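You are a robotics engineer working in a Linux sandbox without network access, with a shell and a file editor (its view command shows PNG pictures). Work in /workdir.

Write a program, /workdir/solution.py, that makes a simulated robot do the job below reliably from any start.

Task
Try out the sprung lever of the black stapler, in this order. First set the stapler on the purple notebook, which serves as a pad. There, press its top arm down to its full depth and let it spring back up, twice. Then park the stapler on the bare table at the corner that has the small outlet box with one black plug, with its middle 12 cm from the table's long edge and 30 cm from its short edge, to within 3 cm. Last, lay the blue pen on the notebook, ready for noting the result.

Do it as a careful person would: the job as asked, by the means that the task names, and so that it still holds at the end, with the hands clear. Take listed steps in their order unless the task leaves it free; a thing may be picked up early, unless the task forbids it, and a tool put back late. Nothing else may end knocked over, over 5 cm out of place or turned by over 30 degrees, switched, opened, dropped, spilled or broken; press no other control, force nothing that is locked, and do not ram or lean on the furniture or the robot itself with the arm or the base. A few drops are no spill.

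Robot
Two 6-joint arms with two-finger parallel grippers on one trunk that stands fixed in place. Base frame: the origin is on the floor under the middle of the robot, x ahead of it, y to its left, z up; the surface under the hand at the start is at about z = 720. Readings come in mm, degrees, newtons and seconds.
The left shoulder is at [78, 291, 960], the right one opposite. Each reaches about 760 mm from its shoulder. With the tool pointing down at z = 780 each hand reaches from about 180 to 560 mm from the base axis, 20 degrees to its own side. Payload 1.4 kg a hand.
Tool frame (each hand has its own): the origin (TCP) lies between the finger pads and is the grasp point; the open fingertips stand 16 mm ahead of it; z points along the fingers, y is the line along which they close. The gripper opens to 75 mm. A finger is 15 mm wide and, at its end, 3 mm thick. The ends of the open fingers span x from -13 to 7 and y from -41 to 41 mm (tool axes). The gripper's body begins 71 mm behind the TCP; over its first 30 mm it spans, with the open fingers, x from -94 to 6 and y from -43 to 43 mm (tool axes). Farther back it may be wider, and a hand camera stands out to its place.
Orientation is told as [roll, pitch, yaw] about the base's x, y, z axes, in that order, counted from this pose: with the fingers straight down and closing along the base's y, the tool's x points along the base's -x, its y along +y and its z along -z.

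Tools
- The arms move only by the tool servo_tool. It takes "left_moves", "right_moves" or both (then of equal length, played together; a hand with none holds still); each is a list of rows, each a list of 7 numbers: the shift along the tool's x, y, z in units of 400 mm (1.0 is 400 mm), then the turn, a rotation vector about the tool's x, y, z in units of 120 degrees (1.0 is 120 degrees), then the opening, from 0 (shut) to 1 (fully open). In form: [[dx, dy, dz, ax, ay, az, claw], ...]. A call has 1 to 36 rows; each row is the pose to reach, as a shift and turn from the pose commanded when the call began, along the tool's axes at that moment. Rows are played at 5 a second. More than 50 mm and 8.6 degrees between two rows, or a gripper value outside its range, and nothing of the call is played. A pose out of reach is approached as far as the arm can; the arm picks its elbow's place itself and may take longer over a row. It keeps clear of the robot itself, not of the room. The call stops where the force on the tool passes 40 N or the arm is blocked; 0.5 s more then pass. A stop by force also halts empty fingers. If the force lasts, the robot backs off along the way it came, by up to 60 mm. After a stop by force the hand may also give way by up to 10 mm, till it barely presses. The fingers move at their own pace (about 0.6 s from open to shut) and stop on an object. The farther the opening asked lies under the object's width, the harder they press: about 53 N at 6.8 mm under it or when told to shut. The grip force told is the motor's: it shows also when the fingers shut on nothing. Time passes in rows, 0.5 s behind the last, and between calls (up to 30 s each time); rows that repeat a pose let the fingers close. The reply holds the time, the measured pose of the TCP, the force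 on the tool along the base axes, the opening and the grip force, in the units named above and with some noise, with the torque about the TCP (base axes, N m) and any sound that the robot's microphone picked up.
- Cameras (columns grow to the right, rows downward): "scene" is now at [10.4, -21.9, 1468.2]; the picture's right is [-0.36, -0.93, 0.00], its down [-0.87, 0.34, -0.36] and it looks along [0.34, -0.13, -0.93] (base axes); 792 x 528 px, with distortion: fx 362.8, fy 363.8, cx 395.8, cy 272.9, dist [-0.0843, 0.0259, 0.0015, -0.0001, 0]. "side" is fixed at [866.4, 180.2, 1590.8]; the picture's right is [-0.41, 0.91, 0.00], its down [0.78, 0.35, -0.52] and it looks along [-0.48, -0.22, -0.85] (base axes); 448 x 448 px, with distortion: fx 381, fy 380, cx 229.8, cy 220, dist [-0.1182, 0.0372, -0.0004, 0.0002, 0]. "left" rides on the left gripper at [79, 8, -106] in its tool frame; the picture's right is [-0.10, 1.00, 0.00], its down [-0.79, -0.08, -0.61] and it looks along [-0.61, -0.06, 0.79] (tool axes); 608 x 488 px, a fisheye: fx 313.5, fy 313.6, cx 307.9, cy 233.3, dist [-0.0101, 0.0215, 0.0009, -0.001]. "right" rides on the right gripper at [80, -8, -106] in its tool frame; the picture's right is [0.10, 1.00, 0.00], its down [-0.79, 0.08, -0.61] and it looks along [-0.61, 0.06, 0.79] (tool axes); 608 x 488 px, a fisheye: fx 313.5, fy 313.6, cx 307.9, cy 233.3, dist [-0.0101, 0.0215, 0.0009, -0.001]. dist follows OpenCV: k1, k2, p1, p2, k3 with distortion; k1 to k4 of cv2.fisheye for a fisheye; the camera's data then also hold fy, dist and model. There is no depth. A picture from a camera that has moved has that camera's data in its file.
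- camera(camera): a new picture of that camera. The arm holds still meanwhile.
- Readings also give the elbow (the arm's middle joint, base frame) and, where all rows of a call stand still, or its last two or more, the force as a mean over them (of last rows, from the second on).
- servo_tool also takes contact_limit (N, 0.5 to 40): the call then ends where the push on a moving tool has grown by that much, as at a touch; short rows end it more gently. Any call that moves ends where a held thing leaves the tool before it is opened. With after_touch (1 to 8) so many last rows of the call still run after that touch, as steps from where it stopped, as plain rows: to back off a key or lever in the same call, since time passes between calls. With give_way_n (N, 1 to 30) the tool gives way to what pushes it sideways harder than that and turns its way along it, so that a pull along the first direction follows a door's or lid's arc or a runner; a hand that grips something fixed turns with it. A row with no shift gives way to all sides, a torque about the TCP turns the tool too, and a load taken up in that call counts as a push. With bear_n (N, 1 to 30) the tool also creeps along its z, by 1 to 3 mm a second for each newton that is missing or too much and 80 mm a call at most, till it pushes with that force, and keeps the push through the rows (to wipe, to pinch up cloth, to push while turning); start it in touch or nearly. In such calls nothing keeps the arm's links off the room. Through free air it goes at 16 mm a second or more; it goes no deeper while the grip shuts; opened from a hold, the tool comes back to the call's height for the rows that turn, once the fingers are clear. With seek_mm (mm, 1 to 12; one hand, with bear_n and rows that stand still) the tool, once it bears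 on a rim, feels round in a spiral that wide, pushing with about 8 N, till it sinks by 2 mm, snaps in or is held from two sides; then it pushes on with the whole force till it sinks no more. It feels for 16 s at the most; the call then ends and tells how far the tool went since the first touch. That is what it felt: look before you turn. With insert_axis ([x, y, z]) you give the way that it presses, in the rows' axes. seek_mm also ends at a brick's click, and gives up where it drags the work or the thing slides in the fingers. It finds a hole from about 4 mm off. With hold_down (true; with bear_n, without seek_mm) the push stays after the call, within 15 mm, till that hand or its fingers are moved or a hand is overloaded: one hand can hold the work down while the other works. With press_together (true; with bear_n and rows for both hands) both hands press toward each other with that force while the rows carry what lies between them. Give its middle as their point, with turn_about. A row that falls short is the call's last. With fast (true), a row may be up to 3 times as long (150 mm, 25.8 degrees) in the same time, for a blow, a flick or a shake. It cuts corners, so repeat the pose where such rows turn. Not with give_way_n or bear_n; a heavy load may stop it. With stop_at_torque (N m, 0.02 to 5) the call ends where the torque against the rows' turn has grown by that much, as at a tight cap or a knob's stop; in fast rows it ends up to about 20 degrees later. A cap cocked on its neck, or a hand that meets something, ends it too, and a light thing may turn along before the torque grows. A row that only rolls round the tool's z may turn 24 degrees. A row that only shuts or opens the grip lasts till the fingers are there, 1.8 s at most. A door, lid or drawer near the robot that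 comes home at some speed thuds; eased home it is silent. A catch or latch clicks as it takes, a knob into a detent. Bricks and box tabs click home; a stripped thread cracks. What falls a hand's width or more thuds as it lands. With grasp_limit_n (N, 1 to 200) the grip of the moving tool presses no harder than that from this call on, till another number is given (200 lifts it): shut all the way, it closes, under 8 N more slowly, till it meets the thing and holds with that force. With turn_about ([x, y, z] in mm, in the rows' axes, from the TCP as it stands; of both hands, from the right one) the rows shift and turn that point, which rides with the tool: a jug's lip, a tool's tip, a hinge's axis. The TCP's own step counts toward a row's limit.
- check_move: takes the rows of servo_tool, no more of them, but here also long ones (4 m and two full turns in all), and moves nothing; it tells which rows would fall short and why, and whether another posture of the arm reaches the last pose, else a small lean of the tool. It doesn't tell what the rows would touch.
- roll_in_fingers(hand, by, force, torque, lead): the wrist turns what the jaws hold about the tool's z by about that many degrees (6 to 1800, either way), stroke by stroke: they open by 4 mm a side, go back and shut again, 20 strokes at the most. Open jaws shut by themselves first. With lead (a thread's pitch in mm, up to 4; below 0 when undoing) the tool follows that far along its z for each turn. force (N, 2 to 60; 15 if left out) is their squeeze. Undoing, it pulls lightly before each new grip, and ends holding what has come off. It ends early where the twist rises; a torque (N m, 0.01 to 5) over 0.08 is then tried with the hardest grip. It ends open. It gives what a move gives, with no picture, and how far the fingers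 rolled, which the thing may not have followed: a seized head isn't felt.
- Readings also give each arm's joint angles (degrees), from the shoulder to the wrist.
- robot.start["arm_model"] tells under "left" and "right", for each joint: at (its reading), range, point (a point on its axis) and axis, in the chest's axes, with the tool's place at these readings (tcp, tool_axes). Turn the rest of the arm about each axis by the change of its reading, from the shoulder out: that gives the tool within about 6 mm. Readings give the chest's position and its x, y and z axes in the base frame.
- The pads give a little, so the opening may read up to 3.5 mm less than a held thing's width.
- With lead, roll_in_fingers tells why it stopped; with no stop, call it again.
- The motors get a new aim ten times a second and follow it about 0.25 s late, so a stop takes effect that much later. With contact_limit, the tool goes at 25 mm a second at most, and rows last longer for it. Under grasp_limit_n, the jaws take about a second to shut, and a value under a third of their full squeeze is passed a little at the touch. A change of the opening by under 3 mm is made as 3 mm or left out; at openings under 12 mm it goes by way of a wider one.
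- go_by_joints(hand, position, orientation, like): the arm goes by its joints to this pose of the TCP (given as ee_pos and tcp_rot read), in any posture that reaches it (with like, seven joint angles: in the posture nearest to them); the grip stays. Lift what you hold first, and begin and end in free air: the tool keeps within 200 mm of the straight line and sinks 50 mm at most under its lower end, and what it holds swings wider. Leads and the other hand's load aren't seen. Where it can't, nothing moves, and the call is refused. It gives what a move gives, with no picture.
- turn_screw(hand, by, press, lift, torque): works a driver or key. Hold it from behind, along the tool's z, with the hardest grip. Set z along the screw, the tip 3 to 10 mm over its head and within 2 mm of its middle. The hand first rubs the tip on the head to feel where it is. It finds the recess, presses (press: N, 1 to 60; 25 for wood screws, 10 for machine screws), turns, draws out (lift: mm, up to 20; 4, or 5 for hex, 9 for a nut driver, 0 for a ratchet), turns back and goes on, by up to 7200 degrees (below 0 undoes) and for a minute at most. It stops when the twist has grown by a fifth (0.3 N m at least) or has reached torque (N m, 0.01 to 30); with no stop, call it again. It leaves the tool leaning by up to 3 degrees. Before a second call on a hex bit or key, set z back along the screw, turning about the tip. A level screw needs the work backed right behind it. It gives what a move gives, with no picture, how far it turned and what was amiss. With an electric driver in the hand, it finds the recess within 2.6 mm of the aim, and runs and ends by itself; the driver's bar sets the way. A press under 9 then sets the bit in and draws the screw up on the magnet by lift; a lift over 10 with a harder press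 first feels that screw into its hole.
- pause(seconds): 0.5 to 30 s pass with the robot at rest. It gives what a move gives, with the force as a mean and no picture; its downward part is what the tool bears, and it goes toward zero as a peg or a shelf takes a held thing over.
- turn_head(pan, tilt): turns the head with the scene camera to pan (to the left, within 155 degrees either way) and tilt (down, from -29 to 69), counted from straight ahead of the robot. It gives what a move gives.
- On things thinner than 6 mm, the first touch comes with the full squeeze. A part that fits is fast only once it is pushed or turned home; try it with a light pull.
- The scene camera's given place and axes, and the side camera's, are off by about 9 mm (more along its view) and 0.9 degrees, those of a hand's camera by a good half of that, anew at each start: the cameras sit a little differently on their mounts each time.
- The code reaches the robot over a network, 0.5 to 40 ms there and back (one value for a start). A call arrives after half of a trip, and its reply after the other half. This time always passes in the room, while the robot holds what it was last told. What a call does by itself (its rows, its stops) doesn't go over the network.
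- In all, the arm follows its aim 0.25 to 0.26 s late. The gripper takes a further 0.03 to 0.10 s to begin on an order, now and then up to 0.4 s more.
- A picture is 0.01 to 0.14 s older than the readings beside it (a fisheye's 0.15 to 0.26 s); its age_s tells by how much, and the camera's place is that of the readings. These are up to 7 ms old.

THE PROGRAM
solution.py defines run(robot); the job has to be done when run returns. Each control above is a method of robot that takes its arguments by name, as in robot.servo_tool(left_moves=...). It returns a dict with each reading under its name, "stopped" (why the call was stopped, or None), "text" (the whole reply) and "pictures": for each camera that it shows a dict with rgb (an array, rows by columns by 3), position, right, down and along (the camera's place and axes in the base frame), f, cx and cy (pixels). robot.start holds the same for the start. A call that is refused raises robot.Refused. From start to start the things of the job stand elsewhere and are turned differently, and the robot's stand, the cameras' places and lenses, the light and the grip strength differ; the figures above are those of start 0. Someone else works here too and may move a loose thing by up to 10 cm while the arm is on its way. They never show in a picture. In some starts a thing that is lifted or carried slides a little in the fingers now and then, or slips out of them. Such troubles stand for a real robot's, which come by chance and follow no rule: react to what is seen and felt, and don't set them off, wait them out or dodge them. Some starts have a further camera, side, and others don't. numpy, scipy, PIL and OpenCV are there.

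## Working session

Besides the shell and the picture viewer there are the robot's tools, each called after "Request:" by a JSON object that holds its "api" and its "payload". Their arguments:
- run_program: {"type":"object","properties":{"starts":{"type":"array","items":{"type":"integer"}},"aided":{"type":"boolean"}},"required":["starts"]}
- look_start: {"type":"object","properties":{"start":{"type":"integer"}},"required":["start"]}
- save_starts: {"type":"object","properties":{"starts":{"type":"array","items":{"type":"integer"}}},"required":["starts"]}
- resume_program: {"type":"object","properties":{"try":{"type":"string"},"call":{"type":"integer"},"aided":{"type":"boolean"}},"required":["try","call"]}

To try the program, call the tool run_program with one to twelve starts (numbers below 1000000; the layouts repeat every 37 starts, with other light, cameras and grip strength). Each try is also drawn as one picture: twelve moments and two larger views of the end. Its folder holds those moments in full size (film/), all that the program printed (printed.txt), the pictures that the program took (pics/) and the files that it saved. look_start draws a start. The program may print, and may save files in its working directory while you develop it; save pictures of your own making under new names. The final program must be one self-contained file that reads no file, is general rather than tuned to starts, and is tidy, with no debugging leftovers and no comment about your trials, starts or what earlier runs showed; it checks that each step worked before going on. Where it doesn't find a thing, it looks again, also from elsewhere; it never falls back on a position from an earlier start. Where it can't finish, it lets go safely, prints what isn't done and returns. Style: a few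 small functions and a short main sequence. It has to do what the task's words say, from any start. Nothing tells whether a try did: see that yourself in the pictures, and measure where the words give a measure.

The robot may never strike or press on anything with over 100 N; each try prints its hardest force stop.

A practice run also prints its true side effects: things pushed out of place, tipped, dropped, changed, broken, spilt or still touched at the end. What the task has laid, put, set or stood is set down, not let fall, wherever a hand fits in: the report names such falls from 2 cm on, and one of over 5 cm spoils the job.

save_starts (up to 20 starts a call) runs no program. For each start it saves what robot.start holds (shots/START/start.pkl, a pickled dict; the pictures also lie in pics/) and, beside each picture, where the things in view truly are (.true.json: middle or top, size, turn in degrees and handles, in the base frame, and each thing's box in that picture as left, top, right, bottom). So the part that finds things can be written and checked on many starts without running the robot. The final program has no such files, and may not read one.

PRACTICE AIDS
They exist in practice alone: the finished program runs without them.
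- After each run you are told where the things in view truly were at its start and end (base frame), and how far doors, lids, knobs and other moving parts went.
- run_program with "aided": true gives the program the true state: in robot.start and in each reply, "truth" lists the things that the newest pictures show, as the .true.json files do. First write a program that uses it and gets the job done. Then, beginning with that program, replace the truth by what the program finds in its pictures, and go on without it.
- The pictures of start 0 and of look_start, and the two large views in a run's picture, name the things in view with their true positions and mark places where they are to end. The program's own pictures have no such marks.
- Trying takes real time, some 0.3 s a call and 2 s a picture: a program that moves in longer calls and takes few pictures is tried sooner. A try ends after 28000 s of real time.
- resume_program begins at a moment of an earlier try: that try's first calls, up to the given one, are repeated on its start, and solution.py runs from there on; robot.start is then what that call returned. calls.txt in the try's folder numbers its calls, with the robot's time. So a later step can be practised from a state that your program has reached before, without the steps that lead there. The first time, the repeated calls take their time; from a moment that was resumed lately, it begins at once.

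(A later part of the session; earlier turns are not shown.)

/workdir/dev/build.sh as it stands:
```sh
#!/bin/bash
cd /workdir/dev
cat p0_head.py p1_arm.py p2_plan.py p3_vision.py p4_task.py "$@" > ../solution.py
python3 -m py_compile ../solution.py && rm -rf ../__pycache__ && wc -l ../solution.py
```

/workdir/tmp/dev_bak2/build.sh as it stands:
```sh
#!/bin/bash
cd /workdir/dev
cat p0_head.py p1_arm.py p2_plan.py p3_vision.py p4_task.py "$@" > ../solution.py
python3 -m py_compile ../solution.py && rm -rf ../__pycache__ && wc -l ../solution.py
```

Request:
{"api": "run_program", "payload": {"starts": [65,112]}}

```text
start 65: the program ran to its end; ended at 420 s after 307 calls; force stops 0; side effects: none; picture: runs/035_start65/film.png
truly, at the start (base frame, mm): stapler middle [568.0, 21.0, 736.0], turned -135.0 degrees; notebook middle [281.0, -212.0, 726.0], turned 13.0 degrees; stapler arm middle [567.0, 20.0, 761.0], turned to -0.0 degrees (shut 0.0, open 9.0); table front edge top [131.0, -357.0, 720.0], turned -135.0 degrees; pen middle [666.0, 240.0, 725.0], turned -16.0 degrees; test probe middle [456.0, -257.0, 726.0], turned -135.0 degrees; printed wheel middle [545.0, -194.0, 760.0], turned to 0.0 degrees (shut 0.0, open 360.0); motor test rig middle [595.0, -143.0, 751.0], turned -135.0 degrees; speed knob middle [630.0, -90.0, 752.0], turned to 0.0 degrees (shut 0.0, open 270.0); USB cable middle [554.0, -312.0, 735.0]; USB plug middle [637.0, -209.0, 752.0], turned -141.0 degrees; long link middle [337.0, -436.0, 728.0], turned -127.0 degrees; black meter lead middle [657.0, -176.0, 732.0]; red meter lead middle [406.0, -428.0, 726.0]; meter dial middle [597.0, -379.0, 755.0], turned to 0.0 degrees (shut 0.0, open 270.0);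 power supply cord middle [744.0, 39.0, 735.0]
truly, at the end (base frame, mm): stapler middle [515.0, 20.0, 736.0], turned -130.0 degrees; notebook middle [282.0, -212.0, 726.0], turned 13.0 degrees; stapler arm middle [514.0, 19.0, 761.0], turned to -0.0 degrees (shut 0.0, open 9.0); table front edge top [131.0, -357.0, 720.0], turned -135.0 degrees; pen middle [273.0, -216.0, 737.0], turned -58.0 degrees; short link middle [210.0, -551.0, 728.0], turned -155.0 degrees; insulated screwdriver middle [185.0, -514.0, 726.0], turned 135.0 degrees; long link middle [337.0, -436.0, 728.0], turned -127.0 degrees; red meter lead middle [406.0, -428.0, 726.0]; enter key middle [373.0, -678.0, 739.0], slid to -0.0 (shut 0.0, open 2.0); space bar middle [464.0, -562.0, 739.0], slid to -0.0 (shut 0.0, open 2.0); laptop middle [458.0, -601.0, 729.0], turned -142.0 degrees; circuit board middle [92.0, -643.0, 726.0], turned -130.0 degrees; laptop lid middle [550.0, -721.0, 847.0], turned to 112.1 degrees (shut 0.0, open 130.0); cross screwdriver middle [141.0, -750.0, 735.0], turned -131.0 degrees; solder dispenser middle [219.0, -806.0, 729.0], turned 145.0 degrees
truly, parts that move: stapler arm turns from 0 (shut) to 9 (open) degrees: -0 at the start, -0 to 9 on the way, -0 at the end; printed wheel turns from 0 (shut) to 360 (open) degrees: 0 at the start, 0 to 0 on the way, 0 at the end; speed knob turns from 0 (shut) to 270 (open) degrees: 0 at the start, 0 to 0 on the way, 0 at the end; meter dial turns from 0 (shut) to 270 (open) degrees: 0 at the start, 0 to 0 on the way, 0 at the end; space bar slides from 0 (shut) to 2 (open) mm: -0 at the start, -0 to -0 on the way, -0 at the end; enter key slides from 0 (shut) to 2 (open) mm: -0 at the start, -0 to -0 on the way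, -0 at the end; laptop lid turns from 0 (shut) to 130 (open) degrees: 112.1 at the start, 112.1 to 112.1 on the way, 112.1 at the end; laptop power key slides from 0 (shut) to 2 (open) mm: -0 at the start, -0 to -0 on the way, -0 at the end
Trouble with the step 'set stapler on notebook': the stapler is not where it was expected
Trouble with the step 'park stapler': the stapler slid in the fingers and is set down to be gripped anew
Done.

start 112: the program ran to its end; ended at 458 s after 329 calls; force stops 1, the hardest at 40 N; side effects: none; picture: runs/035_start112/film.png
truly, at the start (base frame, mm): stapler middle [473.0, 22.0, 736.0], turned -135.0 degrees; notebook middle [289.0, -191.0, 726.0], turned 135.0 degrees; stapler arm middle [472.0, 21.0, 761.0], turned to -0.0 degrees (shut 0.0, open 9.0); table front edge top [166.0, -392.0, 720.0], turned -135.0 degrees; pen middle [686.0, 204.0, 725.0], turned 24.0 degrees; test probe middle [491.0, -293.0, 726.0], turned -135.0 degrees; printed wheel middle [580.0, -229.0, 760.0], turned to 0.0 degrees (shut 0.0, open 360.0); motor test rig middle [631.0, -178.0, 751.0], turned -135.0 degrees; speed knob middle [665.0, -125.0, 752.0], turned to 0.0 degrees (shut 0.0, open 270.0); direction switch middle [682.0, -151.0, 756.0], turned to -0.0 degrees (shut -25.0, open 25.0); USB cable middle [590.0, -347.0, 735.0]; long link middle [373.0, -472.0, 728.0], turned -127.0 degrees; USB plug middle [672.0, -244.0, 752.0], turned -141.0 degrees; red meter lead middle [442.0, -463.0, 726.0]; black meter lead middle [693.0, -212.0, 732.0]
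truly, at the end (base frame, mm): stapler middle [549.0, -1.0, 736.0], turned -131.0 degrees; notebook middle [289.0, -191.0, 726.0], turned 135.0 degrees; stapler arm middle [549.0, -2.0, 761.0], turned to -0.0 degrees (shut 0.0, open 9.0); table front edge top [166.0, -392.0, 720.0], turned -135.0 degrees; pen middle [297.0, -173.0, 739.0], turned -108.0 degrees; insulated screwdriver middle [220.0, -549.0, 726.0], turned 135.0 degrees; short link middle [246.0, -587.0, 728.0], turned -155.0 degrees; long link middle [373.0, -472.0, 728.0], turned -127.0 degrees; red meter lead middle [442.0, -463.0, 726.0]; enter key middle [409.0, -713.0, 739.0], slid to -0.0 (shut 0.0, open 2.0); circuit board middle [127.0, -679.0, 726.0], turned -130.0 degrees; space bar middle [500.0, -598.0, 739.0], slid to -0.0 (shut 0.0, open 2.0); laptop middle [493.0, -636.0, 729.0], turned -142.0 degrees; cross screwdriver middle [177.0, -785.0, 735.0], turned -131.0 degrees; laptop lid middle [585.0, -756.0, 847.0], turned to 112.1 degrees (shut 0.0, open 130.0); solder dispenser middle [255.0, -841.0, 729.0], turned 145.0 degrees
truly, parts that move: stapler arm turns from 0 (shut) to 9 (open) degrees: -0 at the start, -0 to 9 on the way, -0 at the end; printed wheel turns from 0 (shut) to 360 (open) degrees: 0 at the start, 0 to 0 on the way, 0 at the end; speed knob turns from 0 (shut) to 270 (open) degrees: 0 at the start, 0 to 0 on the way, 0 at the end; direction switch turns from -25 (shut) to 25 (open) degrees: -0 at the start, -0 to -0 on the way, -0 at the end; enter key slides from 0 (shut) to 2 (open) mm: -0 at the start, -0 to -0 on the way, -0 at the end; space bar slides from 0 (shut) to 2 (open) mm: -0 at the start, -0 to -0 on the way, -0 at the end; laptop lid turns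 from 0 (shut) to 130 (open) degrees: 112.1 at the start, 112.1 to 112.1 on the way, 112.1 at the end; meter dial turns from 0 (shut) to 270 (open) degrees: 0 at the start, 0 to 0 on the way, 0 at the end
Trouble with the step 'park stapler': the stapler slid in the fingers and is set down to be gripped anew
Trouble with the step 'park stapler': the left arm was stopped: stopped in row 1 (left hand): the force on the tool passed its limit at 40 N (the readings are from after the stop); the commanded pose is now the measured one
Done.
```

```bash
cd /workdir/runs; for s in 65 112; do echo == $s; awk '/INJECT/{f=1} f{print; n++} n>42{exit}' 035_start$s/log.txt | grep -v "^PIC" | sed 's#/transfer.*/[a-z_]* # #; s#send/##' | cut -c1-120 | grep -vE "#h fit" | head -30; done; echo; grep -B12 -A8 '!! send' 035_start112/log.txt | cut -c1-200
```

```text
== 65
# INJECT slide (array([7, 8]), range(0, 3))
  l fingers/carry 5 [ 282.5 -196.5  761.3] Fz 1.7 gap 50.4
  l move/carry 7 [ 283.5 -196.8  784.8] Fz -1.0 gap 50.4
  l fingers/carry 5 [ 283.3 -197.1  785.7] Fz -0.1 gap 35.2
  l move/carry 4 [ 279.9 -189.4  789.2] Fz -5.0 gap 35.2
  l move/carry 4 [ 282.5 -196.   800.9] Fz -3.6 gap 35.2
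  l carry/carry 4 [ 304.  -171.4  788. ] Fz -3.7 gap 35.2
# slide [ -1.6   2.1 -21. ]
  l move/carry/carry/transfer 5 [ 304.9 -171.3  813.9] Fz -4.5 gap 35.2
# slide [ -1.4   2.  -20.9]
  l carry/carry 5 [ 280.7 -200.5  814.8] Fz -2.4 gap 34.9
# slide [ -0.6   1.1 -26.5]
  l move/carry/carry/transfer 3 [ 283.9 -196.4  815. ] Fz -3.1 gap 34.9
  l move/put_down 5 [ 284.5 -199.4  809.2] Fz 0.4 gap 34.9
  l move/put_down 3 [ 282.2 -197.8  801.8] Fz -2.1 gap 34.9
  l move/put_down 3 [ 284.1 -197.6  804.1] Fz -2.9 gap 34.9
# slide [ -0.5   1.9 -25.5]
  l sink/put_down 3 [ 284.4 -198.   803.8] Fz -2.5 gap 34.9
  l sink/put_down 3 [ 284.8 -198.9  803.2] Fz -0.1 gap 34.6
  l sink/put_down 3 [ 284.2 -198.3  801.3] Fz -0.5 gap 34.6
  l sink/put_down 3 [ 283.5 -197.7  798.5] Fz -0.3 gap 34.6
  l sink/put_down 3 [ 283.8 -198.5  797.4] Fz -0.6 gap 34.6
  l sink/put_down 3 [ 283.5 -199.   797.2] Fz -0.3 gap 34.6
  l sink/put_down 3 [ 283.7 -200.   796.8] Fz 0.3 gap 34.6
  l sink/put_down 3 [ 283.7 -200.1  796.6] Fz 1.0 gap 34.6
  l fingers/let_go/put_down/transfer 5 [ 285.  -203.5  797.5] Fz 1.5 gap 58.6
!! move_thing the stapler slid in the fingers and is set down to be gripped anew
  l withdraw/survey/run/<module> 6 [ 286.3 -208.   853.8] Fz -1.5 gap 58.6
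  l swing/withdraw/survey/run 27 [ 283.4  528.6 1006.7] Fz -1.6 gap 74.5
# survey notebook(283,-211,720 y104)[0.79] stapler(279,-203,733 y92)[0.87, 0.32] pen(665,241,720 y-16)[0.44, 0.23] park 
== 112
# INJECT slide (array([8]), range(0, 4))
  l fingers/carry 5 [ 275.2 -198.3  770.2] Fz 2.6 gap 49.9
  l move/carry 7 [ 278.6 -200.   793.2] Fz -1.2 gap 50.2
  l move/carry 3 [ 275.6 -199.9  797.1] Fz -0.8 gap 50.2
  l move/carry 3 [ 275.  -197.5  795.6] Fz -0.8 gap 50.2
  l fingers/carry 5 [ 276.1 -198.8  798.3] Fz 0.9 gap 35.8
  l move/carry 5 [ 274.  -194.6  799.3] Fz -3.3 gap 35.8
  l move/carry 4 [ 276.2 -197.2  813.2] Fz -3.9 gap 35.8
  l carry/carry 4 [ 303.4 -181.1  798.7] Fz -3.1 gap 35.8
# slide [ -0.9  -1.6 -27.7]
  l move/carry/carry/transfer 6 [ 304.3 -180.7  827.4] Fz -3.4 gap 35.8
# slide [ -0.3  -1.3 -27.9]
  l carry/carry 4 [ 280.8 -202.2  831.3] Fz -1.7 gap 35.8
# slide [ -0.1  -1.5 -27.7]
  l move/carry/carry/transfer 3 [ 278.8 -195.5  825.9] Fz -2.3 gap 35.8
  l move/carry/carry/transfer 3 [ 278.6 -199.4  823.1] Fz -2.1 gap 35.8
  l move/carry/carry/transfer 3 [ 279.3 -197.3  827.8] Fz -4.1 gap 35.8
  l move/put_down 6 [ 278.5 -201.6  818.2] Fz -0.8 gap 35.8
  l move/put_down 3 [ 279.9 -198.4  814.2] Fz -1.5 gap 35.8
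# slide [ -0.5  -1.7 -27.7]
  l sink/put_down 3 [ 280.3 -199.3  813.2] Fz -1.3 gap 35.8
  l sink/put_down 3 [ 280.2 -199.3  811.3] Fz -0.2 gap 35.8
  l sink/put_down 3 [ 280.3 -199.1  809.3] Fz 0.2 gap 35.8
  l sink/put_down 3 [ 280.6 -199.4  807.1] Fz -0.5 gap 35.8
  l sink/put_down 3 [ 280.6 -199.7  805.4] Fz -0.2 gap 35.8
  l sink/put_down 3 [ 280.4 -199.1  801.8] Fz -0.7 gap 35.8
  l sink/put_down 3 [ 281.1 -200.4  801.6] Fz -0.2 gap 35.8
  l sink/put_down 3 [ 280.7 -199.5  798.7] Fz -0.7 gap 35.8
  l sink/put_down 3 [ 281.4 -200.8  798.4] Fz 0.1 gap 35.8
  l sink/put_down 3 [ 281.2 -201.   798.3] Fz 0.4 gap 35.8

  l send/move/pick_up/transfer/move_thing 3 [ 288.9 -205.3  827.5] Fz 1.1 gap 58.9
  l send/sink/shut_on_stapler/pick_up/transfer 3 [ 288.4 -205.2  822. ] Fz 1.4 gap 58.9
  l send/sink/shut_on_stapler/pick_up/transfer 3 [ 288.3 -205.3  814.4] Fz 1.1 gap 58.9
  l send/sink/shut_on_stapler/pick_up/transfer 3 [ 288.5 -205.3  807.9] Fz 1.1 gap 58.9
  l send/sink/shut_on_stapler/pick_up/transfer 3 [ 288.4 -206.2  801.7] Fz 1.8 gap 58.9
  l send/sink/shut_on_stapler/pick_up/transfer 3 [ 286.3 -203.9  792.1] Fz 1.2 gap 58.9
  l send/sink/shut_on_stapler/pick_up/transfer 3 [ 286.  -204.6  786.4] Fz 0.8 gap 58.9
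  l send/sink/shut_on_stapler/pick_up/transfer 3 [ 287.  -206.   781.8] Fz 0.2 gap 58.9
  l send/sink/shut_on_stapler/pick_up/transfer 3 [ 286.  -206.1  775.4] Fz 1.3 gap 58.9
  l send/sink/shut_on_stapler/pick_up/transfer 3 [ 285.7 -205.4  768.7] Fz 2.2 gap 58.9
PIC 39 left next_look g
# fit stapler (283,-211,741 y58)->(286,-207,741 y58) s14299 c0.52 [2.2 1.4 5.9]
!! send the left arm was stopped: stopped in row 1 (left hand): the force on the tool passed its limit at 40 N (the readings are from after the stop); the commanded pose is now the measured one
  l send/fingers/shut_on_stapler/pick_up/transfer 5 [ 286.  -205.4  770.8] Fz 1.3 gap 33.9
  l send/fingers/let_go/withdraw/survey 5 [ 285.7 -205.5  770.6] Fz -0.1 gap 57.9
  l send/withdraw/survey/run/<module> 7 [ 285.6 -204.8  846.4] Fz -1.9 gap 57.9
  l send/swing/withdraw/survey/run 31 [ 286.7  528.1 1003.7] Fz 1.6 gap 74.9
PIC 40 scene all_views survey
# survey notebook(285,-188,720 y45)[0.72] stapler(293,-192,733 y59)[0.88, 0.31] pen(688,205,720 y24)[0.61, 0.25] park [549.4  -0.9] bias [ -4.  -16.6] [0. 0.] perr 319
## STEP park_stapler presses 2
# plan stapler ('right', [0, 31, 0, 8, 0], '(549,-1,720 y48)', 43)
```

```bash
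cd /workdir/dev; ./build.sh debug.py; mkdir -p ../tmp/dev_bak4; cp p*.py ../tmp/dev_bak4
```

```text
1200 ../solution.py
```

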